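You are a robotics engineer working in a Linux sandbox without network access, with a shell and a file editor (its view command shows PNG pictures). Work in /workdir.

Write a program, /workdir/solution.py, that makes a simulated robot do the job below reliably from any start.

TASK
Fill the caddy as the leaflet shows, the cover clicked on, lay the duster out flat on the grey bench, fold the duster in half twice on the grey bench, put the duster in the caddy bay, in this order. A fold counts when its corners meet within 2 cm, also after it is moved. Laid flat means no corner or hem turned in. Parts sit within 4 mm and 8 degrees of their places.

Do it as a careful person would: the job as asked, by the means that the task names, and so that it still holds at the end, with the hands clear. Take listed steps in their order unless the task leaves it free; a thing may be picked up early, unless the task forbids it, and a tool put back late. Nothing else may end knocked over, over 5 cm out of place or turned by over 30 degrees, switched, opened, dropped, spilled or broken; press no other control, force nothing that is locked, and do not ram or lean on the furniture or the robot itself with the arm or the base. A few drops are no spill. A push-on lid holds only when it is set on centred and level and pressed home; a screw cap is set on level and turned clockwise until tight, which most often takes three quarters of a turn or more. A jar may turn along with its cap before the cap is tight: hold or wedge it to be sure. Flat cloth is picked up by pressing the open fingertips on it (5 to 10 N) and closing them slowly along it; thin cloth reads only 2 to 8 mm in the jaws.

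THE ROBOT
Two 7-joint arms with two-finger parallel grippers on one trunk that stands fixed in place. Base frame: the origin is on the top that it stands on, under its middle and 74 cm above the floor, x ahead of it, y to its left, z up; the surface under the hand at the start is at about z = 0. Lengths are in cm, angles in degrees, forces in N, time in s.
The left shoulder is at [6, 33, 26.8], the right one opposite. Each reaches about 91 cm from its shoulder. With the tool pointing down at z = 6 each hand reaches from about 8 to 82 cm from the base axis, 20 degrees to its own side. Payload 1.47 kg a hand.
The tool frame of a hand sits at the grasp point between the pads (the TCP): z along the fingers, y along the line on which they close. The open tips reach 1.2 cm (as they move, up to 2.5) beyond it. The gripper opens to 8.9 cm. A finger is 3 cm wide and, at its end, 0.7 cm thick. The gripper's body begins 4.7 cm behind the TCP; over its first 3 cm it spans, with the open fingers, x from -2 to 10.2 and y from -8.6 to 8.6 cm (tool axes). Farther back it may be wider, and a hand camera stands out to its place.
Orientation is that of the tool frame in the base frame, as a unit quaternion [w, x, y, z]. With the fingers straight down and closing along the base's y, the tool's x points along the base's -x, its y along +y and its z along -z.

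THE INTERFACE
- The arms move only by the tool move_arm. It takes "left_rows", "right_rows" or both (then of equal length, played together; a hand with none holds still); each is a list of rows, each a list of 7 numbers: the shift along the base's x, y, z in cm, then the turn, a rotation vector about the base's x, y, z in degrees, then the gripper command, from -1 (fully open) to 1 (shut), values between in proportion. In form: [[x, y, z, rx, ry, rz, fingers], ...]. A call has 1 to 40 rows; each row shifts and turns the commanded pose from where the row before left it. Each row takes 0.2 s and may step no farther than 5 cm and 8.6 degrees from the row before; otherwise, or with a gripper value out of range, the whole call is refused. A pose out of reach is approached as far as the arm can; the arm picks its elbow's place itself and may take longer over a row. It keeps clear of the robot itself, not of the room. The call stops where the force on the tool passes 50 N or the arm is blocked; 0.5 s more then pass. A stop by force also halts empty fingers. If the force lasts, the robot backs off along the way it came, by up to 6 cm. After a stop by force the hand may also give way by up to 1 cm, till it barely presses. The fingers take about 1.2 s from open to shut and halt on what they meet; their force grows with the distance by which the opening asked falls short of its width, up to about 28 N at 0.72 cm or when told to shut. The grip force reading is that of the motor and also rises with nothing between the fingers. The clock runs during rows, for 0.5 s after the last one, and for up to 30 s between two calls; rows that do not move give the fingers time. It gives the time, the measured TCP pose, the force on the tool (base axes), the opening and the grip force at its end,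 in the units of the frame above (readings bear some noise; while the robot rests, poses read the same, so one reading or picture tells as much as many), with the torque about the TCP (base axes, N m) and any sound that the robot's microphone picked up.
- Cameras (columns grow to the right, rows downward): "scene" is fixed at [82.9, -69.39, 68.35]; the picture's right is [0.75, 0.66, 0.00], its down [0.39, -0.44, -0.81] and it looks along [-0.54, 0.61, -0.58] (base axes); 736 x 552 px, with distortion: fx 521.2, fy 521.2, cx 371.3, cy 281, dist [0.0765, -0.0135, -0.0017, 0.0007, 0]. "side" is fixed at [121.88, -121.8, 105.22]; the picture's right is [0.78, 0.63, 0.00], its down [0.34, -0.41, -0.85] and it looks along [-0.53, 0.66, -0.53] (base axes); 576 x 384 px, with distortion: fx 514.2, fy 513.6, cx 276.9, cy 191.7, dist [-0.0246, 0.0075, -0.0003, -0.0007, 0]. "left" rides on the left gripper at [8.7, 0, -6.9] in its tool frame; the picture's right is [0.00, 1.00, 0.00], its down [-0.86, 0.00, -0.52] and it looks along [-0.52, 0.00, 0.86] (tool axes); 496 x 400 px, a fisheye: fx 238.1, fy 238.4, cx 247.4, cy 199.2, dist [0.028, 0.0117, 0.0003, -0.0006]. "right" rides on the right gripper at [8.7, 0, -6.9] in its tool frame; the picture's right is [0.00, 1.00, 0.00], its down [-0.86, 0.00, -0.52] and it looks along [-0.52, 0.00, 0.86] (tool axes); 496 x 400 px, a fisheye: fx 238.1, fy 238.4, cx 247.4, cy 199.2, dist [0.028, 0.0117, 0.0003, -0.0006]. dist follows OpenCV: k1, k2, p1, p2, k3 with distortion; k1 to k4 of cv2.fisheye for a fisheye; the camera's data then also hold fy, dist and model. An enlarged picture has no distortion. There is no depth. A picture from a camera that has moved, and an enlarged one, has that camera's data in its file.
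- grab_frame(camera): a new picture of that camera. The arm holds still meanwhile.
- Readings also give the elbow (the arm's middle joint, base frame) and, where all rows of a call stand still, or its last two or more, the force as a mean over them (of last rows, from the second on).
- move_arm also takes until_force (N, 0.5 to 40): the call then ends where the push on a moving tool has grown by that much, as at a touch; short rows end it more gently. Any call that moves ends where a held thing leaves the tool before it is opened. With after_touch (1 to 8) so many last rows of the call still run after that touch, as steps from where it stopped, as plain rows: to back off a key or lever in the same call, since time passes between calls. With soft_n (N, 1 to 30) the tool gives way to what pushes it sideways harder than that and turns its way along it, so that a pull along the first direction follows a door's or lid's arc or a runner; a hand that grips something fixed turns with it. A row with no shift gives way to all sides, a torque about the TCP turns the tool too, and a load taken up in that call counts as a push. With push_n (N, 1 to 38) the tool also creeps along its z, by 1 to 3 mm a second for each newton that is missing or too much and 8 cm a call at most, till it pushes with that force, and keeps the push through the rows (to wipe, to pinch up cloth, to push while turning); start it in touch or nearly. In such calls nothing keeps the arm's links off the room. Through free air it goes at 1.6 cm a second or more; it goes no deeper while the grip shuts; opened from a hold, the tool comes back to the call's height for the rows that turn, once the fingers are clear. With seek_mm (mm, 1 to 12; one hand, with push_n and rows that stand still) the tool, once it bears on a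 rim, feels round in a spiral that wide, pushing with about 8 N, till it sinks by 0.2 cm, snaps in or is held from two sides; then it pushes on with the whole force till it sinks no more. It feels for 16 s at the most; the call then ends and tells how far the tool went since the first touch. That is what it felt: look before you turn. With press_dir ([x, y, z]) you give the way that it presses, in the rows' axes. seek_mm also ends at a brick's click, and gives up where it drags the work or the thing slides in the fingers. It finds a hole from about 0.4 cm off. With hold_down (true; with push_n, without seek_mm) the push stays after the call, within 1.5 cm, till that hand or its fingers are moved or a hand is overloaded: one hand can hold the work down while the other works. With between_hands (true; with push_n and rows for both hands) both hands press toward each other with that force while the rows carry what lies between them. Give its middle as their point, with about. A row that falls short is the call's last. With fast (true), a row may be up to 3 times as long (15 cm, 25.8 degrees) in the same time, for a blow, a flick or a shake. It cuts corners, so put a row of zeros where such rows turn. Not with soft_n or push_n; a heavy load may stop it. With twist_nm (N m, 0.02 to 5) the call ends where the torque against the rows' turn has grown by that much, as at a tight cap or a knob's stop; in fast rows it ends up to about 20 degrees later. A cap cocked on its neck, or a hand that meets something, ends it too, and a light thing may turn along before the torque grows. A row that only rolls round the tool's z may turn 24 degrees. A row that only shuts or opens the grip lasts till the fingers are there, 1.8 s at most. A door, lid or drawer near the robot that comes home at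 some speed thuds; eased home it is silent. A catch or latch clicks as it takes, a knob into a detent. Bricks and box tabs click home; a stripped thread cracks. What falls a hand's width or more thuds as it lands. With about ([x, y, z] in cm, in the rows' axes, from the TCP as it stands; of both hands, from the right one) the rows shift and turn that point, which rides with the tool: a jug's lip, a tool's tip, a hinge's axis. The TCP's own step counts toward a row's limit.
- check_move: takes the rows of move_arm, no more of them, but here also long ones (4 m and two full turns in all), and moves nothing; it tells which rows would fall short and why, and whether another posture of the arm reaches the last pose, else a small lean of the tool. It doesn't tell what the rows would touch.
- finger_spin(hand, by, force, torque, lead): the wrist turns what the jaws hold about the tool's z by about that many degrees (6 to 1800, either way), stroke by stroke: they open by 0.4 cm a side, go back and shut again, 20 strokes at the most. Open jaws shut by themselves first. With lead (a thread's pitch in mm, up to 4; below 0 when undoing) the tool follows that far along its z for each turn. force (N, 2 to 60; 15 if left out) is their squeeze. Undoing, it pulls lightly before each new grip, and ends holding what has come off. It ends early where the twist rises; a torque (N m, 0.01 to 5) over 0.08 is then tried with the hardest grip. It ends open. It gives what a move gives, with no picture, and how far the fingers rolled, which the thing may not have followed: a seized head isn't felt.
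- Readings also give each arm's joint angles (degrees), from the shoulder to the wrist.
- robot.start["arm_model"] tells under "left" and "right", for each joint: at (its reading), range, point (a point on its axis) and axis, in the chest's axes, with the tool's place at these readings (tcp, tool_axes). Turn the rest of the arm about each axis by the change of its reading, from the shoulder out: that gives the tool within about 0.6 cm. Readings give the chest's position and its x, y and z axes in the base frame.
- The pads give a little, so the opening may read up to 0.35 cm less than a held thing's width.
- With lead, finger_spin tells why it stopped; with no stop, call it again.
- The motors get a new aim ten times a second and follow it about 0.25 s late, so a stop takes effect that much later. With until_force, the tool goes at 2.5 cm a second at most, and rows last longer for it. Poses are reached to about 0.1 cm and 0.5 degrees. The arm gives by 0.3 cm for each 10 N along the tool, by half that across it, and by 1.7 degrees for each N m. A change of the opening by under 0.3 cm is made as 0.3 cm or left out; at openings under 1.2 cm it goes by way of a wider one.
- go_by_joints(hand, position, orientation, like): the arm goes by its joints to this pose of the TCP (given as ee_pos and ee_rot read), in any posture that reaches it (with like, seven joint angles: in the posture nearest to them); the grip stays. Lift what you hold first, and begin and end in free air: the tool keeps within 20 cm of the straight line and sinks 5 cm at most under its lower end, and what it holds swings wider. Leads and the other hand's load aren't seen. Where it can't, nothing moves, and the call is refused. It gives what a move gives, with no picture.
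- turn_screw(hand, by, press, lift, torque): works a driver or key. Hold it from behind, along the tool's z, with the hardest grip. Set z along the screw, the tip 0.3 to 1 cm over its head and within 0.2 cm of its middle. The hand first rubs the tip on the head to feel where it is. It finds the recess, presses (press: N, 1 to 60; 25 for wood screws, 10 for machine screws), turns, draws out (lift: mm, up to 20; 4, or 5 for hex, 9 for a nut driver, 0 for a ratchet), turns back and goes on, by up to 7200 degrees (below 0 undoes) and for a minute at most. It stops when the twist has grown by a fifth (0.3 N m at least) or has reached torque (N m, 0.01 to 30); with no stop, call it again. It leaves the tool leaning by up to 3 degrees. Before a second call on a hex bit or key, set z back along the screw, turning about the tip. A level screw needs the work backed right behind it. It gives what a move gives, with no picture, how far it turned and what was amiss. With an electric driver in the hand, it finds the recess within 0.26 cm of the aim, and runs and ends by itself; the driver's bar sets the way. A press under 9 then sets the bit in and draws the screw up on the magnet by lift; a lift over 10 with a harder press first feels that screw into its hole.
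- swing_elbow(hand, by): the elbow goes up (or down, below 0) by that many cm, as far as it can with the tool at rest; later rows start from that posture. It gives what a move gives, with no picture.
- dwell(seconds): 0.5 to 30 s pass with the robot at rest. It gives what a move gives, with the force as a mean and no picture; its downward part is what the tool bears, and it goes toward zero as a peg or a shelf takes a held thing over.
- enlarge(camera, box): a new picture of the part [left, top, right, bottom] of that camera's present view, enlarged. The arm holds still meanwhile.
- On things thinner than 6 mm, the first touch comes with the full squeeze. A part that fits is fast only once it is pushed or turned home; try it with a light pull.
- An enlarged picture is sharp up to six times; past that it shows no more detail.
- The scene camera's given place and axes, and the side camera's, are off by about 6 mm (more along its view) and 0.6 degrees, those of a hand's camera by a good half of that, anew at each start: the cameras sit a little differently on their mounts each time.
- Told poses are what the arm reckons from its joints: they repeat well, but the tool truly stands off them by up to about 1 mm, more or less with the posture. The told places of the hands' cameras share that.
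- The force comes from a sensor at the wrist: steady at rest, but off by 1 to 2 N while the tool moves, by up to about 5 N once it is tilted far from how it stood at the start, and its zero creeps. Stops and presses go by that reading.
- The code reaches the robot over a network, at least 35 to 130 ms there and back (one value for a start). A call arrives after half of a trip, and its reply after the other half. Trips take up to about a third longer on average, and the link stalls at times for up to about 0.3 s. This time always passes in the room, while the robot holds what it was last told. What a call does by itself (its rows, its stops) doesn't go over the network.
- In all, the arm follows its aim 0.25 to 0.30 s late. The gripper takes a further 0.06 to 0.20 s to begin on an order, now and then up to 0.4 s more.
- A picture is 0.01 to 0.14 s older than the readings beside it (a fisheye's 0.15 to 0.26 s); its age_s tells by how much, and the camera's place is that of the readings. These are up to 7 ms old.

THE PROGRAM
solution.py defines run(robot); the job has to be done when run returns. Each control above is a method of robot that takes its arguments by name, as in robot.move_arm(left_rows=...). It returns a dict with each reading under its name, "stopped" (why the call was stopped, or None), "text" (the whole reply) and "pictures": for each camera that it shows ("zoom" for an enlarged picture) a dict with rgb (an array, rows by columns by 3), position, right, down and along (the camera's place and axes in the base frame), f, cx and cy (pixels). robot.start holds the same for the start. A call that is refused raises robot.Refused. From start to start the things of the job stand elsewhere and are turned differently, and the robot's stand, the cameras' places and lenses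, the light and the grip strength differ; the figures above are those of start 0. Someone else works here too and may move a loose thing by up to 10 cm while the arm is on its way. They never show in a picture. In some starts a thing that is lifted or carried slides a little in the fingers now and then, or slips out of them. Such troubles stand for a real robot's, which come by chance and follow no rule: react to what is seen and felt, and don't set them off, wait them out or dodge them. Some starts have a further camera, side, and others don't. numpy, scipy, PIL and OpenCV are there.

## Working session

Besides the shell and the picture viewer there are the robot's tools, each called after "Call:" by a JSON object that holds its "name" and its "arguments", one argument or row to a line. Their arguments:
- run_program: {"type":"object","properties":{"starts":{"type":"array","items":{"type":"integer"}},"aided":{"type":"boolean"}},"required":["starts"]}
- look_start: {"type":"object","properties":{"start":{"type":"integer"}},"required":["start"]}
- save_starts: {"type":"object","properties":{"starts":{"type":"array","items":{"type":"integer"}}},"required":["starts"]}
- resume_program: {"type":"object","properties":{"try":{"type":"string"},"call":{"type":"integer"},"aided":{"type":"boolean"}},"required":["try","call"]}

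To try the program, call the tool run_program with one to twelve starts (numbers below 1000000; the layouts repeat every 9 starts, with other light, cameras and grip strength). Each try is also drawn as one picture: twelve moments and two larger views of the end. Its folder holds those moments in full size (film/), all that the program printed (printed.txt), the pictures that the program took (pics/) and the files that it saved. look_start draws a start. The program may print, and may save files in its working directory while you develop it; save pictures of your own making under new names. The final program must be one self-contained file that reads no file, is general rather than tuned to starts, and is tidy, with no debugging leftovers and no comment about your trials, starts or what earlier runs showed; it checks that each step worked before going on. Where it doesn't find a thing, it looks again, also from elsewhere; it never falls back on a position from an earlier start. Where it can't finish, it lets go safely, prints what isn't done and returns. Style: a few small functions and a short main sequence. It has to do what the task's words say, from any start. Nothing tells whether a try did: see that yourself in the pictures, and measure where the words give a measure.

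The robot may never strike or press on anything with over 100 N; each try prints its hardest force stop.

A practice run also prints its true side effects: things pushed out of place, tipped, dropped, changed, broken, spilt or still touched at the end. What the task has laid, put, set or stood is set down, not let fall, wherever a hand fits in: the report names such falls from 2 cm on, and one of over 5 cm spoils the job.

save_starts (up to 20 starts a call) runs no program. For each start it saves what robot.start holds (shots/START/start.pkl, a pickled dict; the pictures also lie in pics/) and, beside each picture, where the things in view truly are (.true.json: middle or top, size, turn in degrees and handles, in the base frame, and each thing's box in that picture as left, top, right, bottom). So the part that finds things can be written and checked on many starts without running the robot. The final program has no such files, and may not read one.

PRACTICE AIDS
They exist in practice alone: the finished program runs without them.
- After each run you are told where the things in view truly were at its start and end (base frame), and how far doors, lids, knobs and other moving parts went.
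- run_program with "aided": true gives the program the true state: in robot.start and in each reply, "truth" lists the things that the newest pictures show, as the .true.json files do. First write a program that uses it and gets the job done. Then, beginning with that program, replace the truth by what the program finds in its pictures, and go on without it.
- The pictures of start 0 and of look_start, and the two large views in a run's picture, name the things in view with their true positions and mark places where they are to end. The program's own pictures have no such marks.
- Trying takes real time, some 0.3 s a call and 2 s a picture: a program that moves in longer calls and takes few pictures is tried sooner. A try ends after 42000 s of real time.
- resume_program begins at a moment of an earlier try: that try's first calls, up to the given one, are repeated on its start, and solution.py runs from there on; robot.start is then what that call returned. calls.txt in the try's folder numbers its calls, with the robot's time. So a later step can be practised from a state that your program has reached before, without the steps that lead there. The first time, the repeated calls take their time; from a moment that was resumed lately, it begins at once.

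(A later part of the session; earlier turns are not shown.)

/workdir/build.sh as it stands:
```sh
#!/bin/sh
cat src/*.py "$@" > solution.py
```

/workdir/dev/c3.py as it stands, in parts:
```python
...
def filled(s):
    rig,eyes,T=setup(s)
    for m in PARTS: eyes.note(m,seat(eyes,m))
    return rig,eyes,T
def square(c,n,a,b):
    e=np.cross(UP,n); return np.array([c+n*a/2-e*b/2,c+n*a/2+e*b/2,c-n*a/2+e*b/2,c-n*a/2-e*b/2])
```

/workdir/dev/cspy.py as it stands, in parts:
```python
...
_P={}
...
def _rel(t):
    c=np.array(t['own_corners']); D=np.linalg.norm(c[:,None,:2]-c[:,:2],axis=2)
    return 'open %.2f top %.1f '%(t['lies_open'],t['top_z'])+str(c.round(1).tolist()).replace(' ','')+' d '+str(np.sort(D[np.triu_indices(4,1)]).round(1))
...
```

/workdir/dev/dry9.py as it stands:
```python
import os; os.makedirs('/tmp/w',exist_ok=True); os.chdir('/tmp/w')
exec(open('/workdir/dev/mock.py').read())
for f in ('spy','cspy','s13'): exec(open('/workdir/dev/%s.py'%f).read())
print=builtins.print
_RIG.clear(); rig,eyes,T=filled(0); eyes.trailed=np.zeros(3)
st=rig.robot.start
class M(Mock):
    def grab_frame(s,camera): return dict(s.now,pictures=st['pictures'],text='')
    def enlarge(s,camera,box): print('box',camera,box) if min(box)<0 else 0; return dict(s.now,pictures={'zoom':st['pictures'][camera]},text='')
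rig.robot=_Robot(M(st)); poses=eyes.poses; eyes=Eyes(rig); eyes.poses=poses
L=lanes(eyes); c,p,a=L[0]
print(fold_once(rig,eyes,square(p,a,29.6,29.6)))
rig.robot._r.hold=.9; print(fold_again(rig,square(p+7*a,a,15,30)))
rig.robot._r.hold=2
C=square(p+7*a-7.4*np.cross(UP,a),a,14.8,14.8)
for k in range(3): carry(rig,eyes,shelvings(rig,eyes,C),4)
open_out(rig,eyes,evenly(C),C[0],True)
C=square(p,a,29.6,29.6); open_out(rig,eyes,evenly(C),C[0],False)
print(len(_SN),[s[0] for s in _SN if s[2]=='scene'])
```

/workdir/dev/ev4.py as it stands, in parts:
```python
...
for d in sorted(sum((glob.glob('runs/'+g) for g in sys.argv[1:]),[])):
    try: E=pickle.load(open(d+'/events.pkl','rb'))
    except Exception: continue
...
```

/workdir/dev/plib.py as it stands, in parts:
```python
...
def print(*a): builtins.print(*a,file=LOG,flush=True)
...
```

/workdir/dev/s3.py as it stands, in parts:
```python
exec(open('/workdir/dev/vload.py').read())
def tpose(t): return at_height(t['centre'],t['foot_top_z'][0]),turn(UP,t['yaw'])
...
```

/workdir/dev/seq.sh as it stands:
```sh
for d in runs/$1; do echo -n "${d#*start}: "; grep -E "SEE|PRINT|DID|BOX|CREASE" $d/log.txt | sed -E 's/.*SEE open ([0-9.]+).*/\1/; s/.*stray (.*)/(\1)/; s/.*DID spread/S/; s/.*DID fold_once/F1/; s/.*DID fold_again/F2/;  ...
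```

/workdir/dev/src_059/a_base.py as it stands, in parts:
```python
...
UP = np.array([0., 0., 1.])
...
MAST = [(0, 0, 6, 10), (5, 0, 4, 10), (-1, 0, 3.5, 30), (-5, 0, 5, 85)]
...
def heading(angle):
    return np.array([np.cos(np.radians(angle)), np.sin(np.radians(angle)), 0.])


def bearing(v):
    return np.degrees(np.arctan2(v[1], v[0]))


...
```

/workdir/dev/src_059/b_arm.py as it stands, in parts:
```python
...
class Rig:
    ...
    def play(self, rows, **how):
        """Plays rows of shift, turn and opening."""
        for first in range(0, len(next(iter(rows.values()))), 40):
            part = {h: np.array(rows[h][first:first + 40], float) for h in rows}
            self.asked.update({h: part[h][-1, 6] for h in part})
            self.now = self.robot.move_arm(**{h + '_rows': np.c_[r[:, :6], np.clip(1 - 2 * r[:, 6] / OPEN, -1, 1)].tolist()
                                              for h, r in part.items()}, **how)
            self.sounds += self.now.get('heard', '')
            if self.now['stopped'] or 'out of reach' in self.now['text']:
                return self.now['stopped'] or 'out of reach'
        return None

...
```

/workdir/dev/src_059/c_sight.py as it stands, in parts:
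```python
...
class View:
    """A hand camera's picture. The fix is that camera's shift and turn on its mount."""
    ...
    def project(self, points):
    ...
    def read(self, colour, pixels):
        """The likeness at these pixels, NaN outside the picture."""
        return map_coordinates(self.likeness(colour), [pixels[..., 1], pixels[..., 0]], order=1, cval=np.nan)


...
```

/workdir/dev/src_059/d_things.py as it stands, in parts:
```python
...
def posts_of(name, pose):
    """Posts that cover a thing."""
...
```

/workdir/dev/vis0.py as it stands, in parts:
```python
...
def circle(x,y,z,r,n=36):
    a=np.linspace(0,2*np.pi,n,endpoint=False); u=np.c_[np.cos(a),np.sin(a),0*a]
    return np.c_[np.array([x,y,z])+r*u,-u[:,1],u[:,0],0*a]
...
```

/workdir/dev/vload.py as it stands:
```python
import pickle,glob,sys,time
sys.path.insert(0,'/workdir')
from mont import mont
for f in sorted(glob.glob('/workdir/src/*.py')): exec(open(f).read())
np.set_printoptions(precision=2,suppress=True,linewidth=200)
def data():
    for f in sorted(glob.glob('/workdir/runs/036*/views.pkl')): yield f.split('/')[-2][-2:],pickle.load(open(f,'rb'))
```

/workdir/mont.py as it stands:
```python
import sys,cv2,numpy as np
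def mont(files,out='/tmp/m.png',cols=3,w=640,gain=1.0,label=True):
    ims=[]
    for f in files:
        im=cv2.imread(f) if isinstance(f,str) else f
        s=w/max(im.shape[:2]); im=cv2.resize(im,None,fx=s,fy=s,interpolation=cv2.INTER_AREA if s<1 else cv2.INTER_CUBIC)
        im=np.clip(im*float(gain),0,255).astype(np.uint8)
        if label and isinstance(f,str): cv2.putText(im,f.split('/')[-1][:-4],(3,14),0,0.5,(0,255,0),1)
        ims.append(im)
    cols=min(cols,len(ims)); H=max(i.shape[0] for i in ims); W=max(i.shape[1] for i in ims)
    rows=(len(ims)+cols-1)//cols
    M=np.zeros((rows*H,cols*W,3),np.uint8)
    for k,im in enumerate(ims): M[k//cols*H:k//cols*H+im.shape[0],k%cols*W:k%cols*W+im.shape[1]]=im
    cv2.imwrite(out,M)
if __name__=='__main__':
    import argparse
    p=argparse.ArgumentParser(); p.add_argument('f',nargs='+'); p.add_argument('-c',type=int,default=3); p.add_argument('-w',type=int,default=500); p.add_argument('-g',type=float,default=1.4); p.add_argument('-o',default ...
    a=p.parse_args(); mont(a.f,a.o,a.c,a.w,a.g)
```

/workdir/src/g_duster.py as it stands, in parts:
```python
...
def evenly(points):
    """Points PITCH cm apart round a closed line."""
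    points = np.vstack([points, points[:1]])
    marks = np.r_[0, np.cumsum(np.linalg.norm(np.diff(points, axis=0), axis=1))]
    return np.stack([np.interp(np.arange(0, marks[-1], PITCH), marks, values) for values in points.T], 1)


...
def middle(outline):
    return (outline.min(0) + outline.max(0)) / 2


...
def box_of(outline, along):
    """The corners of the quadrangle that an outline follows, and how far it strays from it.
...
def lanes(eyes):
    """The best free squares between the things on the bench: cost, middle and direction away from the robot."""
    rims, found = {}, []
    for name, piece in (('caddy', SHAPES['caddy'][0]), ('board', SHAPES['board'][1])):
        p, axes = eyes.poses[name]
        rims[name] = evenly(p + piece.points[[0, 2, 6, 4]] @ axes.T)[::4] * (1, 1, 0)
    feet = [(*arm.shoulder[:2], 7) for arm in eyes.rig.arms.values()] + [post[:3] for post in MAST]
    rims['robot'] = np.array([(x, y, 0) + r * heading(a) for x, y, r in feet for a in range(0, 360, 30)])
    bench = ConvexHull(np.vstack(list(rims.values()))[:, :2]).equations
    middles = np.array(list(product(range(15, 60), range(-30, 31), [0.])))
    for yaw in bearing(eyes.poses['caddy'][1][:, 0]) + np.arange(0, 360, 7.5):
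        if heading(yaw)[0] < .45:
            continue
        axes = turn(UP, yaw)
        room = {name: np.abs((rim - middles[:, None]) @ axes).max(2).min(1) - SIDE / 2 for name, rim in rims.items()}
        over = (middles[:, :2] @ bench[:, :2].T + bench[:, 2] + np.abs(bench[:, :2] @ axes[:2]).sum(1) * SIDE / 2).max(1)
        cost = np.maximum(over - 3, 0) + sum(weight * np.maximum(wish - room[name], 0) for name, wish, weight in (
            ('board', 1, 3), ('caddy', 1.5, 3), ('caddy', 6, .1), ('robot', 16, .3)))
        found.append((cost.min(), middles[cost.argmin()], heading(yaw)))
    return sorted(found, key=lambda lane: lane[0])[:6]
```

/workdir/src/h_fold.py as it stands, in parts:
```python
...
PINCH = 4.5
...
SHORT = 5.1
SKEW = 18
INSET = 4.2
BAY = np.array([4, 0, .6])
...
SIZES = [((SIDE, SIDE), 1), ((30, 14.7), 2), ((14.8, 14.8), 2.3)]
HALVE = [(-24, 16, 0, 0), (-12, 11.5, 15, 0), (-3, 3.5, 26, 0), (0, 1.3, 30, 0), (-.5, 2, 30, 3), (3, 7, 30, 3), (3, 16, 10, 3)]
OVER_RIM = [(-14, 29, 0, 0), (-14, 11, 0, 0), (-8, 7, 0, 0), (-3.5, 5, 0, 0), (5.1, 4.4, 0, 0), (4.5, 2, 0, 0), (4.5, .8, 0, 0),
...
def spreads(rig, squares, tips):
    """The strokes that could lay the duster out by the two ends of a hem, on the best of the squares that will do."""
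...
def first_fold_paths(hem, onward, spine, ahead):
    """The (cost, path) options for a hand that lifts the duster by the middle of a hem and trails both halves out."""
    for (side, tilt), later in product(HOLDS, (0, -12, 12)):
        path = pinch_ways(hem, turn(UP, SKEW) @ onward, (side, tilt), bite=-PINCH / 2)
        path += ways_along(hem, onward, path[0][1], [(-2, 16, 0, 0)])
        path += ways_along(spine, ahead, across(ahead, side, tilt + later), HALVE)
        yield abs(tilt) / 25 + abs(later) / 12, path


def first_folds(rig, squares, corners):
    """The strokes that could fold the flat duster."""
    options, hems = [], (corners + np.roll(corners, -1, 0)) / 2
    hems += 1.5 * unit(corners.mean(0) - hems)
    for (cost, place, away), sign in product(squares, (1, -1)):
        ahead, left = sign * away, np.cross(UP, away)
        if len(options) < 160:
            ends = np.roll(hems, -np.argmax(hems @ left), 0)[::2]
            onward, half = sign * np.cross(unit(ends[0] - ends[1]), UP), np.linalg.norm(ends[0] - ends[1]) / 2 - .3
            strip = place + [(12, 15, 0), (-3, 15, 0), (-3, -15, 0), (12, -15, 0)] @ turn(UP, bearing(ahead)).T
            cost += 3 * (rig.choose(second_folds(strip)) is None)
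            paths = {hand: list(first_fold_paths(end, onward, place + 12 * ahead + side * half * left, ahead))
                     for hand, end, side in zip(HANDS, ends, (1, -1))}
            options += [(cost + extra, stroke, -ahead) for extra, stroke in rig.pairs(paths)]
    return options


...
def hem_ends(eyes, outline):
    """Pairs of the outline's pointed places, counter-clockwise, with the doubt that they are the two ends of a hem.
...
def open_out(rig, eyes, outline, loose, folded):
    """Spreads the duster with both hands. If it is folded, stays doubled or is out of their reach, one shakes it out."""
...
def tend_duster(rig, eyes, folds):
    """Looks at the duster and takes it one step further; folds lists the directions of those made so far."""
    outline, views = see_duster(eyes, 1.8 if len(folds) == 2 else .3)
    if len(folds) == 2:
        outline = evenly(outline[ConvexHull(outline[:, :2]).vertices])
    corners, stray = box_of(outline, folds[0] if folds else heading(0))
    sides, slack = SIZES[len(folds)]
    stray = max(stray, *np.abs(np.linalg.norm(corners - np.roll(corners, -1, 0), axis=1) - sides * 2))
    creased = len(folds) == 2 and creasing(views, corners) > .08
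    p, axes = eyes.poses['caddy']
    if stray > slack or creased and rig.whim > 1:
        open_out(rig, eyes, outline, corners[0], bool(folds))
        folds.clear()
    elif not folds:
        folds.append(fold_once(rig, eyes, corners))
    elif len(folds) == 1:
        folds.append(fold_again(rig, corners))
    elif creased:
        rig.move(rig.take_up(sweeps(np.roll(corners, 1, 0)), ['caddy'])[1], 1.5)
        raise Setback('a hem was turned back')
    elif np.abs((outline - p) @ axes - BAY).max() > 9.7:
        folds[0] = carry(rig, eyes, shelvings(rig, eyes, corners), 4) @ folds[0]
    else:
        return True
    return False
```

```bash
cd /workdir; python3 dev/ev4.py '060_*' | sort -k2,2; sh dev/seq.sh '060_*' | sed -E 's/0\././g'
```

```text
158 s10 F1  0.7, 0.6  1.1, 0.6  F2   0.7, 0.6|  0.6, 0.7|  0.3,-1.2| MAX 1.9 w0.8  CA i3.0  3.3, 3.7|  3.5, 3.4|  3.1, 1.6| MAX 5.0 w2.2 o0.26
153 s18 F1  3.4, 2.1 -0.9, 0.5  F2   3.5, 2.1|  2.9, 2.4|  4.1, 0.8| MAX 4.2 w1.0  CA i3.0  2.0, 0.6|  1.6, 0.7|  2.0,-0.7| MAX 2.1 w2.1 o0.26
155 s18 F1  0.4, 0.1 -0.7, 0.2  F2   0.4, 0.1| -0.7, 0.8|  0.3,-1.1| MAX 2.1 w0.8  CA i3.0  0.5, 0.1|  0.3, 0.1|  0.6,-1.8| MAX 2.0 w2.2 o0.25
157 s18 F1  1.8, 0.8 -1.0, 0.7  F2   1.7, 0.8|  0.5, 0.8|  1.6,-0.4| MAX 1.9 w1.0  CA i3.0  2.0, 0.7|  0.6, 0.5|  1.0,-0.6| MAX 2.1 w2.2 o0.26
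160 s18 F1  2.6, 2.1 -0.8, 0.5  F2   2.7, 2.1|  2.0, 2.3|  2.8, 0.9| MAX 3.4 w1.0  CA i4.2  0.5, 0.7| -0.4, 0.9| -0.2,-0.7| MAX 1.6 w2.2 o0.27
164 s18 F1  0.7, 0.8  0.6, 0.6  F2   0.8, 0.8| -0.4, 1.1| -0.2,-0.3| MAX 1.4 w1.1  CA i4.2  0.4, 0.3| -0.7, 0.6| -0.3,-1.3| MAX 1.9 w2.3 o0.25
154 s26 F1 -1.3, 2.3 -0.2, 2.1
154 s26 F1 -2.1,-1.0  0.8, 0.8  F2  -2.1,-0.9| -1.1, 0.4| -1.2,-1.4| MAX 2.3 w0.8  CA i4.2 -1.6,-1.0| -1.4, 0.3| -1.4,-1.3| MAX 1.9 w1.9 o0.26
159 s26 F1  0.6, 1.2  0.4, 0.9  F2   0.6, 1.2|  0.0, 1.4| -0.7,-6.1| MAX 7.5 w1.1  CA i3.0  0.7, 0.6|  0.7, 1.0|  1.1,-0.5| MAX 1.6 w2.3 o0.25
161 s26 F1  0.6, 1.3  0.6, 1.3  F2   0.7, 1.3|  0.8, 0.3|  0.5,-0.1| MAX 1.5 w1.0  CA i4.2  0.6, 1.3|  1.1, 0.3|  0.6,-0.3| MAX 1.6 w2.1 o0.26
162 s26 F1  1.5, 1.9  1.4, 1.6
162 s26 F1 -1.2,-1.5  1.5, 1.6
163 s26 F1 -2.8,-0.8 -0.1, 0.7  F2  -2.8,-0.8| -1.2,-0.4| -1.1,-1.8| MAX 2.9 w0.9  CA i3.0 -2.5,-1.5| -0.5,-1.2|  0.3,-3.2| MAX 3.2 w2.1 o0.27
153: .29 (11.7) S .86 (.7) S .98 (.4) F1 .49 (.7) F2 .26 (1.5) c.014 C .26 (1.0) c.014 
154: [the eraser is ] .29 (12.6) S .44 (6.1) S .67 (3.9) S 1.00 (.4) F1 .51 (1.7) C .42 (6.5) S .79 (6.5) S .91 (3.2) S 1.00 (.5) F1 .53 (1.4) F2 .28 (1.0) c.013 C .26 (1.4) c.019 
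155: .29 (1.8) S .65 (3.5) S .90 (1.0) S .99 (.9) F1 .52 (.6) F2 .27 (1.1) c.015 C .25 (1.0) c.030 
156: [the cover has ] [the eraser doe] [the eraser is ] .29 (12.5) C .33 (9.0) [the pinch miss] .33 (1.1) C .33 (4.3) C .41 (7.5) S .48 (11.8) C .32 (4.4) C .46 (12.7) S .71 (17.6) S .99 (.5) [no safe way fo] .99 (.5) [no safe way fo] .99 (.6) [no safe way fo] 
157: .29 (12.4) S .78 (2.2) S 1.00 (.5) F1 .51 (.8) F2 .27 (1.1) c.017 C .26 (.8) c.019 
158: .29 (11.5) S .77 (1.8) S .90 (1.4) S 1.00 (.3) F1 .52 (1.2) F2 .28 (1.0) c.013 C .26 (1.1) c.016 
159: .29 (12.5) S .81 (1.3) S .99 (.7) F1 .52 (1.0) F2 .27 (.9) c.156 [a hem was turn] .27 (.8) c.018 C .25 (1.0) c.017 
160: [the cover has ] [it slipped out] .29 (12.1) S .75 (2.9) S .85 (1.3) S 1.00 (.5) F1 .50 (.9) F2 .26 (.7) c.015 C .27 (.8) c.020 
161: [the eraser is ] .29 (13.1) S .83 (8.3) S .99 (.5) F1 .52 (1.0) F2 .26 (.8) c.013 C .26 (1.2) c.015 
162: .29 (11.2) S .74 (2.8) S .84 (.7) S 1.00 (.7) F1 .52 (2.0) C .36 (3.6) S .38 (3.5) S .64 (9.1) S 1.00 (.5) F1 .52 (2.3) C .29 (3.0) S .74 (15.7) S 
163: .29 (12.3) S .88 (2.2) S 1.00 (.4) F1 .53 (.9) F2 .28 (1.0) c.019 C .27 (1.4) c.029 
164: .29 (12.9) S .70 (5.0) S 1.00 (.5) F1 .52 (.9) F2 .27 (.9) c.013 C .25 (.8) c.028 
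```

```bash
cd /workdir && cat > dev/f1v.py <<'E'
# python3 dev/f1v.py GLOBS KIND [cols w] : rectified views after each F1 (KIND 1), F2 (2) or carry (4)
exec(open('/workdir/dev/vload.py').read())
ims=[]; K=int(sys.argv[2])
for d in sum((sorted(glob.glob('/workdir/runs/'+g)) for g in sys.argv[1].split(',')),[]):
  D=pickle.load(open(d+'/views.pkl','rb')); E=pickle.load(open(d+'/events.pkl','rb'))
  for j,e in enumerate(E):
    if e['kind']!='lay' or [x for x in E[:j] if x['kind']=='pinch'][-1]['layers']!=K or (K==1 and len(e['stroke'])==1): continue
    i=next((i for i,v in enumerate(D) if 'outline' in v and v['n']>e['n']),None)
    if i is None: continue
    v=min(D[i-2:i+1],key=lambda v:v['pic']['along'][2]) if len(sys.argv)<6 else D[i-int(sys.argv[5])]
    V=View(v['pic'],v['hand'],v['fix']); o=D[i]['outline']; c=middle(o); u=e['r'] if K<4 else heading(180); w=np.cross(u,UP); H,W=(10,18) if K==1 else (11,11)
    G=c+.8*UP+np.arange(-H,H,.07)[:,None,None]*u-np.arange(-W,W,.07)[None,:,None]*w; P=V.project(G).astype(np.float32)
    im=np.clip(cv2.remap(V.rgb,P[...,0],P[...,1],cv2.INTER_CUBIC)[...,::-1]*(135/np.median(V.rgb)),0,255).astype(np.uint8).copy()
    px=lambda q:(int((W-(q-c)@w)/.07),int((H+(q-c)@u)/.07))
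    for t in D[i]['truth'] or []:
        if t['name']=='duster':
            for k,q in enumerate(t['own_corners']): cv2.circle(im,px(np.array(q)),3,(0,0,255),-1); cv2.putText(im,'%d:%.1f'%(k,q[2]),px(np.array(q)),0,.45,(200,0,0),1)
    cv2.putText(im,d[-3:]+' '+str(*e['par'].values())+' %.0f'%bearing(u),(5,15),0,.5,(0,255,0)); ims.append(im)
mont(ims,cols=min(len(ims),int(sys.argv[3]) if len(sys.argv)>3 else 3),w=int(sys.argv[4]) if len(sys.argv)>4 else 460)
E
python3 dev/f1v.py '060_*' 1 3 440
```

```text
(no output)
```

View /tmp/m.png

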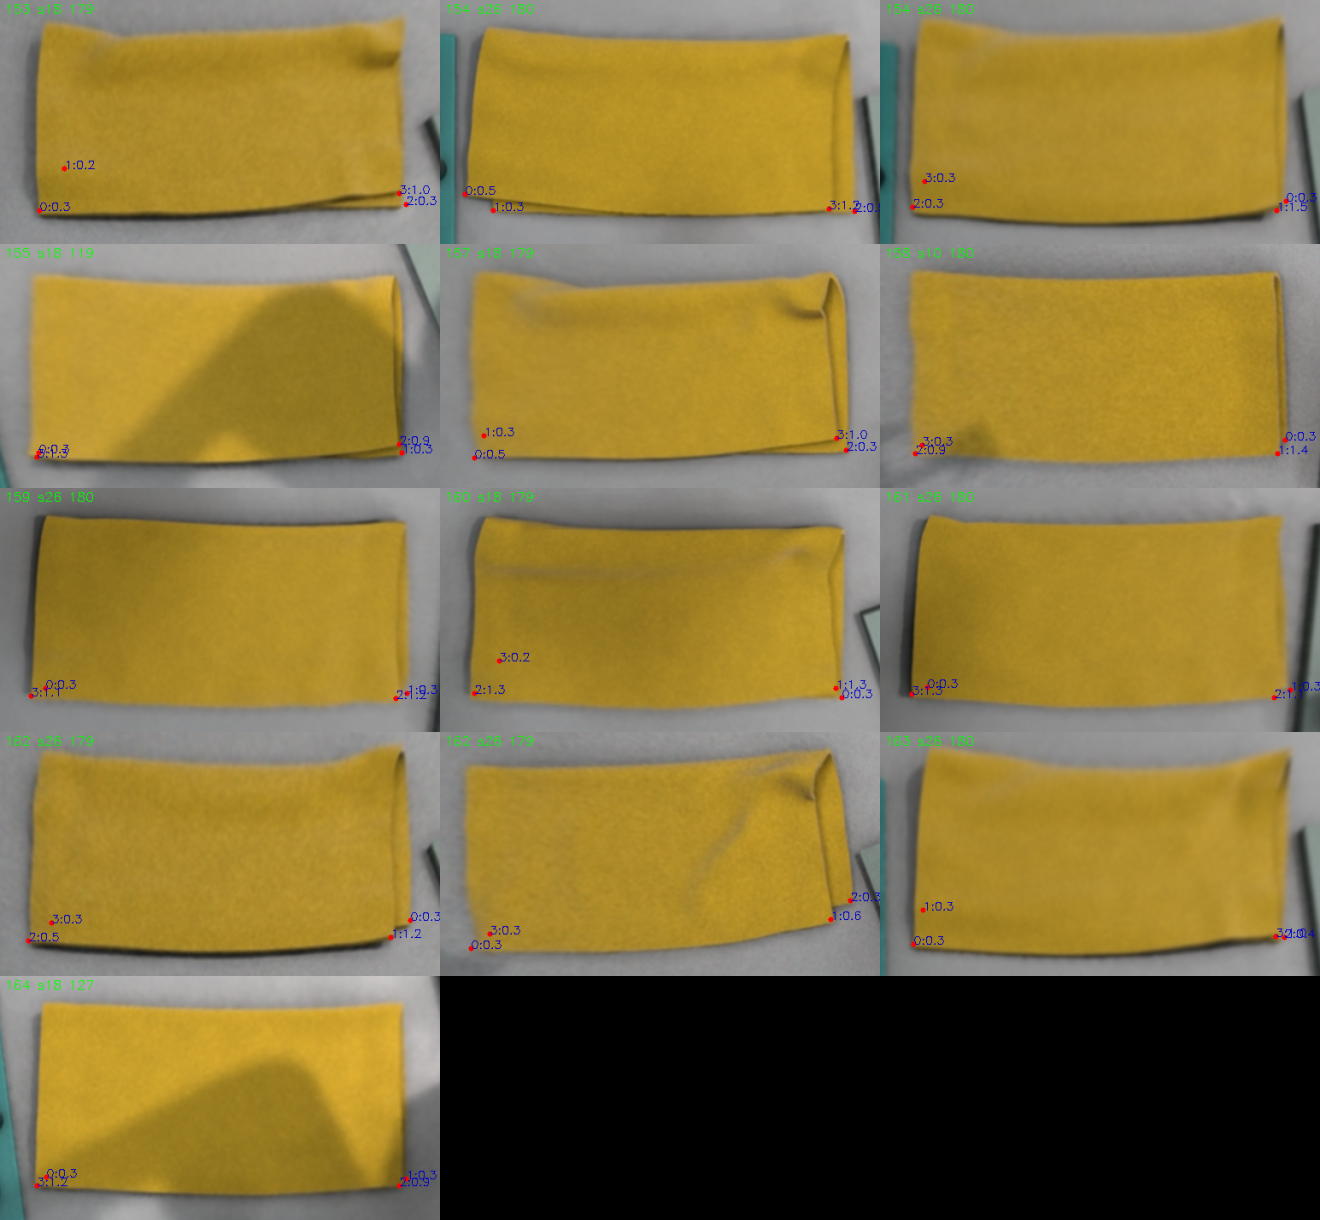

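```bash
cd /workdir && cat dev/c3.py | head -30 && cat > /tmp/t5.py <<'E'
exec(open('/workdir/dev/c3.py').read())
import pickle,time
D=pickle.load(open('/workdir/runs/060_start156/views.pkl','rb')); O=[v for v in D if 'outline' in v]
for moved in (0,1):
    rig,eyes,T=filled(3); eyes.trailed=np.zeros(3); eyes.rig=rig
    if moved:
        for n,p in O[0]['poses'].items(): eyes.poses[n]=p; rig.posts[n]=list(posts_of(n,p))
    L=lanes(eyes)
    tips=hem_ends(eyes,O[0]['outline'])
    for l in L:
        print('%.1f'%l[0],l[1],'%.0f'%bearing(l[2]),'spreads',[len(spreads(rig,[l],t)) for _,t in tips],'F1',len(first_folds(rig,[l],square(l[1],l[2],29.6,29.6))))
E
python3 /tmp/t5.py; grep -n -A12 "fit 1 \['eraser" runs/060_start156/log.txt | sed -E "s/move_arm //; s/stopped in row ([0-9]+) .*first touch/r\1/; s/stopped in row ([0-9]+).*/r\1/; s/'push_n.*-1\]/seek/; s/the (left|right) tool went since the first touch//" | cut -c1-130 | head -60
```

```text
__name__='x'
exec(open('/workdir/dev/pl.py').read())
def why(rig,stroke,ignore=()):
    # per-constraint least margin and the waypoint where it binds
    out={}
    def put(k,v,i):
        v=float(np.min(v))
        if k not in out or v<out[k][0]: out[k]=(v,i)
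    q={h:rig.posture(h,p[0]) for h,p in stroke.items()}
    balls={h:rig.arms[h].balls(rig.posture(h,rig.rest[h]),OPEN) for h in HANDS if h not in stroke}
    for k in range(len(next(iter(stroke.values())))):
        legs={h:tuple((w[0][None],w[1][None],w[2]) for w in (p[max(k-1,0)],p[k])) for h,p in stroke.items()}
        count=max(steps_needed(*l,5,20) for l in legs.values())
        for share in np.arange(1,count+1)/count:
            for h,leg in legs.items():
                a=rig.arms[h]; p,A,w=between(*leg,share); q[h],miss=a.reach(q[h],p,A); balls[h]=c,r=a.balls(q[h],w); Q=q[h]
                tcp,_,pts,_=a.forward(Q); o,e=(tcp-a.shoulder)[:,:2],(pts[:,3]-a.shoulder)[:,:2]
                sl=np.minimum(Q-a.range[:,0],a.range[:,1]-Q)[0]
                put(h[0]+'j%d'%(sl.argmin()+1),(sl.min()-5)/4,k); put(h[0]+'str',(Q[:,3]-38)/8,k); put(h[0]+'wr',(abs(Q[:,5])-8)/4,k)
                put(h[0]+'beh',(13.5-np.max([e@heading(np.copysign(y,a.shoulder[1]))[:2] for y in (130,155,180)]))/2,k); put(h[0]+'elz',(pts[:,3,2]-30)/2,k)
                put(h[0]+'miss',np.where(miss>.3,-miss,9),k); put(h[0]+'own',gap((c[:,:15],r[:15]),(c[:,-6:],r[-6:])),k)
                for n,g in {**rig.posts,'mast':MAST}.items():
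                    if n not in ignore and g: put(h[0]+n[:4],post_gap(balls[h],g)-.3,k)
                put(h[0]+'low',2*((c[...,2]-r)[:,4:-3].min(1)-1),k)
            put('arms',gap(balls['left'],balls['right']),k)
    return ' '.join('%s %.1f@%d'%(k,*v) for k,v in sorted(out.items(),key=lambda x:x[1])[:3])
def best(rig,opts,ignore=()):
    opts=list(opts); R=np.zeros(len(opts))
    if not opts: return None,'NONE'
    for kind in {str(list(o[1])) for o in opts}:
3.0 [35.  7.  0.] -45 spreads [0, 0, 0, 0, 0, 0, 0, 0, 0, 0, 0, 11, 0, 0, 0, 0, 0, 0, 0, 0, 0, 0, 0, 0, 0, 0] F1 32
3.0 [29. 13.  0.] 45 spreads [0, 0, 0, 0, 0, 0, 0, 0, 0, 0, 0, 0, 0, 0, 0, 0, 0, 0, 0, 0, 0, 0, 0, 0, 0, 0] F1 0
4.5 [32. 10.  0.] 37 spreads [12, 0, 0, 0, 0, 0, 0, 0, 0, 2, 0, 34, 0, 0, 11, 0, 0, 0, 12, 0, 0, 0, 2, 0, 27, 0] F1 0
4.5 [32. 10.  0.] -53 spreads [0, 0, 0, 0, 0, 0, 0, 0, 0, 0, 0, 0, 0, 0, 0, 0, 0, 0, 0, 0, 0, 0, 0, 0, 0, 0] F1 6
4.8 [22. 16.  0.] 23 spreads [0, 0, 0, 0, 0, 0, 0, 0, 0, 0, 0, 0, 0, 0, 0, 0, 0, 0, 0, 0, 0, 0, 0, 0, 0, 0] F1 0
4.8 [23. 15.  0.] 15 spreads [0, 0, 0, 0, 0, 0, 0, 0, 0, 0, 0, 0, 0, 0, 0, 0, 0, 0, 0, 0, 0, 0, 0, 0, 0, 0] F1 0
4.7 [23. 15.  0.] 16 spreads [0, 0, 0, 0, 0, 0, 0, 0, 0, 0, 0, 0, 0, 0, 0, 0, 0, 0, 0, 0, 0, 0, 0, 0, 0, 0] F1 0
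4.8 [22. 16.  0.] 23 spreads [0, 0, 0, 0, 0, 0, 0, 0, 0, 0, 0, 0, 0, 0, 0, 0, 0, 0, 0, 0, 0, 0, 0, 0, 0, 0] F1 0
4.8 [27. 14.  0.] 46 spreads [0, 0, 0, 0, 0, 0, 0, 0, 0, 0, 0, 0, 0, 0, 0, 0, 0, 0, 0, 0, 0, 0, 0, 0, 0, 0] F1 0
4.8 [27. 14.  0.] -44 spreads [0, 0, 0, 0, 0, 0, 0, 0, 0, 0, 0, 0, 0, 0, 0, 0, 0, 0, 0, 0, 0, 0, 0, 0, 0, 0] F1 0
5.0 [25. 14.  0.] 1 spreads [0, 0, 0, 0, 0, 0, 0, 0, 0, 0, 0, 0, 0, 0, 0, 0, 0, 0, 0, 0, 0, 0, 0, 0, 0, 0] F1 0
5.1 [21. 14.  0.] 8 spreads [0, 0, 0, 0, 0, 0, 0, 0, 0, 0, 0, 0, 0, 0, 0, 0, 0, 0, 0, 0, 0, 0, 0, 0, 0, 0] F1 0
70:[392 #183] fit 1 ['eraser'] [0.14 0.23 0.  ] 0.86
71:[394 #185] fit 1 ['eraser'] [ 0.33  0.32 -0.  ] 0.53
72-[394 #186]   {'until_force': 5} l [ 20.8  -18.01   5.64] F[ 0.3 -0.1 -0.1] w5.28 
73-[404 #191] fit 1 ['caddy'] [-0.13  0.31  0.  ] 0.68
74-[405 #193]   {'until_force': 4} l [56.19 14.41  6.41] F[0.5 0.3 0.1] w3.6 r24
75-[410 #194]   {'until_force': 6} l [56.18 14.41  6.41] F[0.3 0.4 0.1] w3.6 r3
76-[412 #195]   {seek} l [56.67 14.04  6.28] F[1.2 3.8 7.7] w3.6  : [0.46, -0.37, -0.11]
77-[430 #198]   {'until_force': 4} l [56.56 14.07  7.32] F[ 0.2  0.1 -0.6] w3.6 r2
78-[432 #199]   {'until_force': 6} l [56.48 14.13  6.3 ] F[ 0.1  0.4 -0.2] w3.6 r5
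79-[433 #200]   {seek} l [56.9  13.66  6.22] F[0.5 3.1 8. ] w3.6  : [0.38, -0.46, -0.07]
80-[452 #203]   {'until_force': 4} l [55.87 14.7   7.25] F[ 0.4  0.3 -0.4] w3.6 r2
81-[453 #204]   {'until_force': 6} l [55.85 14.68  6.23] F[0.1 0.2 0.1] w3.6 r5
82-[455 #205]   {seek} l [56.01 14.13  6.17] F[3.4 1.6 5.7] w3.6  : [0.15, -0.54, -0.06]
83-[479 #210]   {'until_force': 4} l [ 20.85 -17.96   5.81] F[0.4 0.1 0.9] w3.6 r12
--
92:[514 #226] fit 1 ['eraser'] [0.07 0.13 0.  ] 0.72
93:[515 #228] fit 1 ['eraser'] [-0.08  0.09  0.  ] 0.68
94-[515 #229]   {'until_force': 5} l [ 20.51 -18.25   4.23] F[ 0.6  0.  -0.1] w5.28 
95-[526 #234] fit 1 ['caddy'] [ 0.19  0.49 -0.  ] 0.44
96-[527 #236]   {'until_force': 4} l [55.96 13.9   5.03] F[ 0.3 -0.4 -0.1] w3.6 r37
97-[535 #237]   {'until_force': 6} l [56.02 13.93  4.87] F[ 1.   0.9 -0.1] w3.6 r3
98-[549 #245] fit 2 ['caddy'] [ 0.17 -0.16  0.  ] 0.55
99-[549 #245] fit 2 ['eraser'] [ 0.26  0.01 -0.6 ] 0.78
100-[549 #245] PRINT Setback (placing the eraser): the eraser is not in its seat
101-[552 #248] fit 2 ['caddy'] [ 0.16  0.1  -0.  ] 0.63
102-[552 #248] fit 2 ['eraser'] [-0.01 -0.01 -0.49] 0.85
103-[577 #261] SEE open 0.29 top 6.4 [[37.9,8.1,0.3],[30.5,1.3,0.4],[17.4,13.6,0.3],[36.1,20.4,0.6]] d [10.  12.4 18.  19.9 19.9 2
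104-[577 #261] BOX [[37.8,7.6],[34.9,19.0],[18.3,18.3],[20.9,-6.8]] stray 12.5
105-[577 #261] TIPS -0.5 c1:0.3 -2.6 c1:4.9 -0.6 c0:0.8 -0.9 c3:0.2 -2.3 c2:6.7 -0.2 c2:0.2 -1.4 c2:6.9
```

```bash
cd /workdir && nproc && cat > /tmp/t6.py <<'E'
import os; os.environ['OMP_NUM_THREADS']='1'; os.environ['OPENBLAS_NUM_THREADS']='1'
exec(open('/workdir/dev/c3.py').read())
import pickle,time
D=pickle.load(open('/workdir/runs/060_start156/views.pkl','rb')); O=[v for v in D if 'outline' in v]
rig,eyes,T=filled(3); eyes.trailed=np.zeros(3); eyes.rig=rig
print([ (t['name'],t.get('size'),t.get('top'),t.get('turn')) for t in O[0]['truth'] if 'bench' in t['name']])
tips=hem_ends(eyes,O[0]['outline'])[0][1]; print(tips[0][1],tips[1][1])
for x,y in [(29,13),(32,10),(35,7),(35,12),(38,10),(30,6)]:
    print(x,y,end=': ')
    for yaw in (-45,-22,0,22,37,45):
        l=(0,np.array([x,y,0.]),heading(yaw))
        print(yaw,len(spreads(rig,[l],tips)),end=' | ',flush=True)
    print()
E
time python3 /tmp/t6.py; python3 - <<'E'
import pickle
D=pickle.load(open('/workdir/runs/060_start156/views.pkl','rb')); O=[v for v in D if 'outline' in v]
print([t for t in O[0]['truth'] if 'bench' in t['name']])
E
```

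```text
2
[('grey bench', [138.0, 80.0], [14.6, 18.0, 0.0], None)]
[17.6 13.7  0. ] [30.72  1.57  0.  ]
29 13: -45 8 | -22 0 | 0 0 | 22 0 | 37 8 | 45 0 | 
32 10: -45 12 | -22 26 | 0 2 | 22 26 | 37 12 | 45 12 | 
35 7: -45 0 | -22 34 | 0 0 | 22 33 | 37 32 | 45 28 | 
35 12: -45 0 | -22 18 | 0 10 | 22 25 | 37 16 | 45 12 | 
38 10: -45 0 | -22 37 | 0 40 | 22 33 | 37 22 | 45 28 | 
30 6: -45 20 | -22 6 | 0 0 | 22 0 | 37 12 | 45 8 | 
[{'name': 'grey bench', 'top': [14.6, 18.0, 0.0], 'size': [138.0, 80.0], 'yaw': -135.0}]
real	1m35.893s
user	1m32.136s
sys	0m3.189s
```

```bash
cd /workdir && ls runs/060_start156/film | tail -4 && python3 -c "
from PIL import Image
im=Image.open('runs/060_start156/film.png'); print(im.size); w,h=im.size; im.crop((0,int(h*.55),w,h)).resize((1100,int(1100*h*.45/w))).save('/tmp/m.png')"
```

```text
08_934s.png
09_1105s.png
10_1361s.png
11_1543s.png
(1280, 1000)
```

View /tmp/m.png

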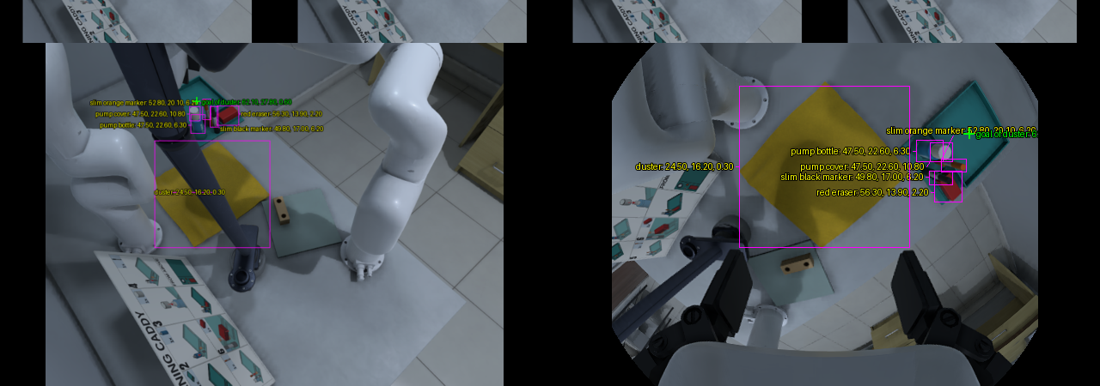

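```bash
cd /workdir && python3 - <<'E'
def sub(f,a,b):
    s=open(f).read(); assert s.count(a)==1,(f,a,s.count(a)); open(f,'w').write(s.replace(a,b))
g='src/g_duster.py'
sub(g,"""    feet = [(*arm.shoulder[:2], 7) for arm in eyes.rig.arms.values()] + [post[:3] for post in MAST]
    rims['robot'] = np.array([(x, y, 0) + r * heading(a) for x, y, r in feet for a in range(0, 360, 30)])
""","""    for name, feet in (('bases', [(*arm.shoulder[:2], 7) for arm in eyes.rig.arms.values()]), ('mast', MAST)):
        rims[name] = np.array([(x, y, 0) + r * heading(a) for x, y, r, *_ in feet for a in range(0, 360, 30)])
""")
sub(g,"('board', 1, 3), ('caddy', 1.5, 3), ('caddy', 6, .1), ('robot', 16, .3)))","('board', 1, 3), ('caddy', .5, 3), ('caddy', 1.5, 1), ('caddy', 6, .1), ('bases', 16, .4), ('mast', 12, .2)))")
sub(g,"lane[0])[:6]","lane[0])[:8]")
E
./build.sh; cat > /tmp/t5.py <<'E'
import os; os.environ['OMP_NUM_THREADS']='1'; os.environ['OPENBLAS_NUM_THREADS']='1'
exec(open('/workdir/dev/c3.py').read())
import pickle,time
for s in map(int,sys.argv[1:]):
    D=pickle.load(open(glob.glob('/workdir/runs/06*_start%d/views.pkl'%s)[0],'rb')); O=[v for v in D if 'outline' in v]
    rig,eyes,T=filled(s%9); eyes.trailed=np.zeros(3); eyes.rig=rig
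    for n,p in O[0]['poses'].items(): eyes.poses[n]=p; rig.posts[n]=list(posts_of(n,p))
    tips=hem_ends(eyes,O[0]['outline'])[:1]
    print(s,s%9,*['%.1f (%d,%d) %.0f S%s F%d |'%(l[0],*l[1][:2],bearing(l[2]),*[len(spreads(rig,[l],t)) for _,t in tips],len(first_folds(rig,[l],square(l[1],l[2],29.6,29.6)))) for l in lanes(eyes)],flush=True)
E
sed -i 's/^import pickle,time/import pickle,time,sys,glob/' /tmp/t5.py; (python3 /tmp/t5.py 156 155 & python3 /tmp/t5.py 161 153 154; wait)
```

```text
156 3 2.1 (36,6) -44 S0 F23 | 2.1 (36,6) 46 S28 F15 | 2.7 (35,6) 38 S38 F3 | 2.7 (35,6) -52 S0 F18 | 5.7 (34,6) 31 S36 F0 | 5.7 (34,6) -59 S3 F16 | 7.3 (26,24) -22 S0 F0 | 7.3 (26,25) -14 S0 F0 |
161 8 3.6 (35,10) -0 S40 F24 | 4.1 (34,10) -8 S41 F24 | 4.6 (33,11) 7 S4 F35 | 4.8 (32,12) -15 S40 F0 | 6.4 (28,11) 15 S0 F12 | 6.9 (21,10) -53 S0 F0 | 6.9 (21,10) 37 S0 F0 | 6.9 (21,9) 22 S0 F0 |
155 2 1.3 (33,6) -53 S1 F33 | 1.3 (33,6) 37 S26 F0 | 1.3 (36,6) 44 S20 F15 | 1.3 (36,6) -46 S0 F18 | 2.1 (32,4) 52 S12 F6 | 2.1 (32,4) -38 S14 F28 | 3.0 (32,8) -61 S3 F10 | 3.0 (32,8) 29 S33 F0 |
153 0 1.6 (36,0) -1 S68 F24 | 1.7 (35,1) 7 S38 F18 | 2.1 (34,1) 14 S31 F8 | 2.1 (32,0) 22 S40 F5 | 2.4 (34,0) -8 S40 F11 | 2.4 (31,-1) -61 S8 F0 | 2.4 (31,-1) 29 S10 F12 | 2.6 (33,2) -16 S38 F10 |
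154 1 2.5 (33,2) 7 S42 F24 | 2.6 (35,3) -0 S77 F40 | 3.7 (35,4) -8 S42 F20 | 4.7 (29,2) 15 S38 F3 | 5.6 (21,2) -53 S11 F0 | 5.6 (21,2) 37 S0 F0 | 6.2 (21,4) 45 S0 F0 | 6.2 (21,4) -45 S0 F0 |
```

```bash
cd /workdir && cat > dev/fe.py <<'E'
# errors of the noted part poses against the truth at the time of each confirm view
import pickle,glob,sys,numpy as np,collections
N={'bottle':('pump bottle',5.7),'cover':('pump cover',1.7),'black marker':('slim black marker',5.65),'orange marker':('slim orange marker',5.65),'eraser':('red eraser',1.6),'caddy':('cleaning caddy',2)}
R=collections.defaultdict(list)
for d in sorted(sum((glob.glob('/workdir/runs/'+g) for g in sys.argv[1:]),[])):
    D=pickle.load(open(d+'/views.pkl','rb')); seen=set()
    for i,v in enumerate(D):
        for n,(p,a) in v['poses'].items():
            if n in N and n not in seen and (n!='caddy' or i>8):
                t=[t for x in D[max(i-3,0):i] for t in x['truth'] or [] if t['name']==N[n][0]]
                seen.add(n)
                if t: R[n].append([*(p+a[:,2]*N[n][1]-t[-1]['middle']),int(d.split('start')[1])])
np.set_printoptions(precision=2,suppress=True,linewidth=200)
for n,r in R.items():
    r=np.array(r); e=r[:,:3]; print(n,len(r),'mean',e.mean(0),'sd',e.std(0),'worst',*r[np.argsort(-np.linalg.norm(e,axis=1))[:3]])
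E
python3 dev/fe.py '059_*' '060_*' '058_*'
```

```text
Traceback (most recent call last):
  File "/workdir/dev/fe.py", line 12, in <module>
    if t: R[n].append([*(p+a[:,2]*N[n][1]-t[-1]['middle']),int(d.split('start')[1])])
                                          ~~~~~^^^^^^^^^^
KeyError: 'middle'
```

```bash
cd /workdir && sed -i "s/t\[-1\]\['middle'\]/next(x for k,x in t[-1].items() if k!='name')/" dev/fe.py && python3 dev/fe.py '059_*' '060_*' '058_*'
```

```text
caddy 36 mean [ 0.06  0.09 -0.  ] sd [0.26 0.27 0.  ] worst [  0.84   0.05  -0.   140.  ] [  0.71   0.41  -0.   138.  ] [  0.06   0.6    0.   152.  ]
bottle 36 mean [-0.03 -0.    0.02] sd [0.07 0.08 0.1 ] worst [ -0.23   0.    -0.31 156.  ] [  0.    0.2   0.2 161. ] [ -0.15  -0.05  -0.2  139.  ]
cover 36 mean [ 0.02 -0.01 -0.08] sd [0.07 0.1  0.14] worst [ -0.17  -0.19  -0.59 156.  ] [ -0.06  -0.04  -0.35 139.  ] [  0.05   0.25   0.21 161.  ]
black marker 36 mean [ 0.02  0.02 -0.04] sd [0.07 0.08 0.11] worst [ -0.04  -0.01  -0.35 156.  ] [  0.03   0.19   0.25 161.  ] [ -0.11   0.14  -0.23 139.  ]
orange marker 36 mean [ 0.01 -0.01  0.03] sd [0.06 0.09 0.11] worst [ -0.12  -0.04  -0.34 156.  ] [  0.05   0.13   0.27 161.  ] [  0.14  -0.1    0.17 148.  ]
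eraser 36 mean [-0.02  0.01 -0.09] sd [0.07 0.09 0.16] worst [ -0.05  -0.15  -0.7  156.  ] [ -0.03   0.24   0.28 161.  ] [ -0.08   0.06  -0.31 139.  ]
```

```bash
cd /workdir && cat > dev/sh.sh <<'E'
sed -E "s/move_arm //; s/stopped in row ([0-9]+) .*first touch/r\1/; s/stopped in row ([0-9]+).*/r\1/; s/'push_n.*-1\]/push/; s/the (left|right) tool went since the first touch//; s/until_force/uf/; s/ F\[[^]]*\]//g; s/ +/ /g" | cut -c1-120
E
for s in 154 161; do grep -B6 -A9 "eraser is not in the" runs/060_start$s/log.txt | grep -v chose | sh dev/sh.sh; echo; done
```

```text
[356 #172] fit 2 ['orange marker'] [ 0.04 -0.12 0.17] 0.92
[362 #175] fit 1 ['eraser'] [-0. -0.03 -0. ] 0.81
[364 #177] fit 1 ['eraser'] [ 0.14 -0.04 -0. ] 0.79
[364 #178] {'uf': 5} l [ 39.06 -18.83 5.51] w5.29 r12
[369 #179] PRINT Setback (placing the eraser): the eraser is not in the fingers
[396 #192] fit 2 ['caddy'] [-0.11 -0.03 0. ] 0.55
[409 #199] find caddy [38.13 34.61 -0. ] yaw 90 up 1.00 0.60
[409 #199] fit 2 ['eraser'] [0. 0. 0.] 0.00
[419 #205] find eraser [ 33.64 -18.9 0.79] yaw 98 up 1.00 0.71
[431 #211] fit 1 ['eraser'] [ 0.15 -0.07 0. ] 0.73
[433 #213] fit 1 ['eraser'] [ 0.16 -0.18 0. ] 0.87
[433 #214] {'uf': 5} l [ 33.69 -18.87 4.24] w8.61 

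[334 #164] fit 2 ['orange marker'] [-0.03 -0.06 0.06] 0.92
[340 #167] fit 1 ['eraser'] [-0.01 0.06 -0. ] 0.76
[342 #169] fit 1 ['eraser'] [-0.09 0.11 -0. ] 0.78
[342 #170] {'uf': 5} l [ 40.96 -12.32 5.45] w5.28 
[347 #171] PRINT Setback (placing the eraser): the eraser is not in the fingers
[358 #178] fit 2 ['caddy'] [ 0.04 -0. -0. ] 0.71
[358 #178] fit 2 ['eraser'] [ 0. 0. -0.] 0.00
[372 #186] find eraser [ 36.57 -17.79 0.92] yaw -97 up 1.00 0.71
[383 #192] fit 1 ['eraser'] [ 0.12 -0.06 0. ] 0.76
[385 #194] fit 1 ['eraser'] [ 0.17 -0.02 0. ] 0.77
[385 #195] {'uf': 5} l [ 36.59 -17.66 4.84] w5.28 
[397 #200] fit 1 ['caddy'] [-0.27 0.03 -0. ] 0.48
```

```bash
cd /workdir && python3 - <<'E'
def sub(f,a,b):
    s=open(f).read(); assert s.count(a)==1,(f,a,s.count(a)); open(f,'w').write(s.replace(a,b))
h='src/h_fold.py'
sub(h,"SKEW = 18\n","SKEW = 11\nWIDE = 6.4\n")
sub(h,"(side, tilt), bite=-PINCH / 2)","(side, tilt), WIDE, -WIDE / 2)")
sub(h,"[(-2, 16, 0, 0)])","[(-WIDE / 2, 16, 0, 0)])")
sub(h,"place + 12 * ahead + side","place + (14.25 - WIDE / 2) * ahead + side")
sub(h,"(-12, 11.5, 15, 0)","(-12, 10.5, 15, 0)")
sub(h,"if stray > slack or creased and rig.whim > 1:","if stray > slack or rig.whim > (1 if creased else 3):")
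E
cat > dev/s14.py <<'E'

# ---- study: wide skewed pinch in fold 1, carry inset; three cycles
_S=dict(n=0,f1=0); _P['names']=('VAR',); VAR=''
def _hash(): return int(abs(_RIG[0].robot.start['pictures']['scene']['position'][0])*100)
_tend=tend_duster
_once=fold_once
def fold_once(*a): r=_once(*a); _S['f1']+=1; return r
def tend_duster(rig,eyes,folds):
    global SKEW,WIDE,INSET,VAR
    _S['n']+=1
    if _S['n']>22 and not folds: return True
    WIDE,SKEW=((6.4,11),(8.5,9))[(_hash()+_S['f1'])%2]; HALVE[1]=(-12,13.7-WIDE/2,15,0)
    INSET=(4.2,6.4)[(_hash()+_S['f1'])//2%2]; VAR='w%.1f'%WIDE if len(folds)==0 else 'i%.1f'%INSET if len(folds)==2 else ''
    if _tend(rig,eyes,folds):
        if _S['f1']>=3 or _S['n']>17: return True
        o=_VIEWS[-1]['outline']; f=folds[0]; folds.clear(); VAR=''
        open_out(rig,eyes,evenly(o[ConvexHull(o[:,:2]).vertices]),box_of(o,f)[0][0],True)
E
./build.sh && sed -i "s/'s13'/'s14'/" dev/dry9.py && timeout 500 python3 dev/dry9.py 2>&1 | tail -8; ./build.sh dev/spy.py dev/cspy.py dev/s14.py
```

```text
[-1.  0. -0.]
[-0. -1.  0.]
0 []
```

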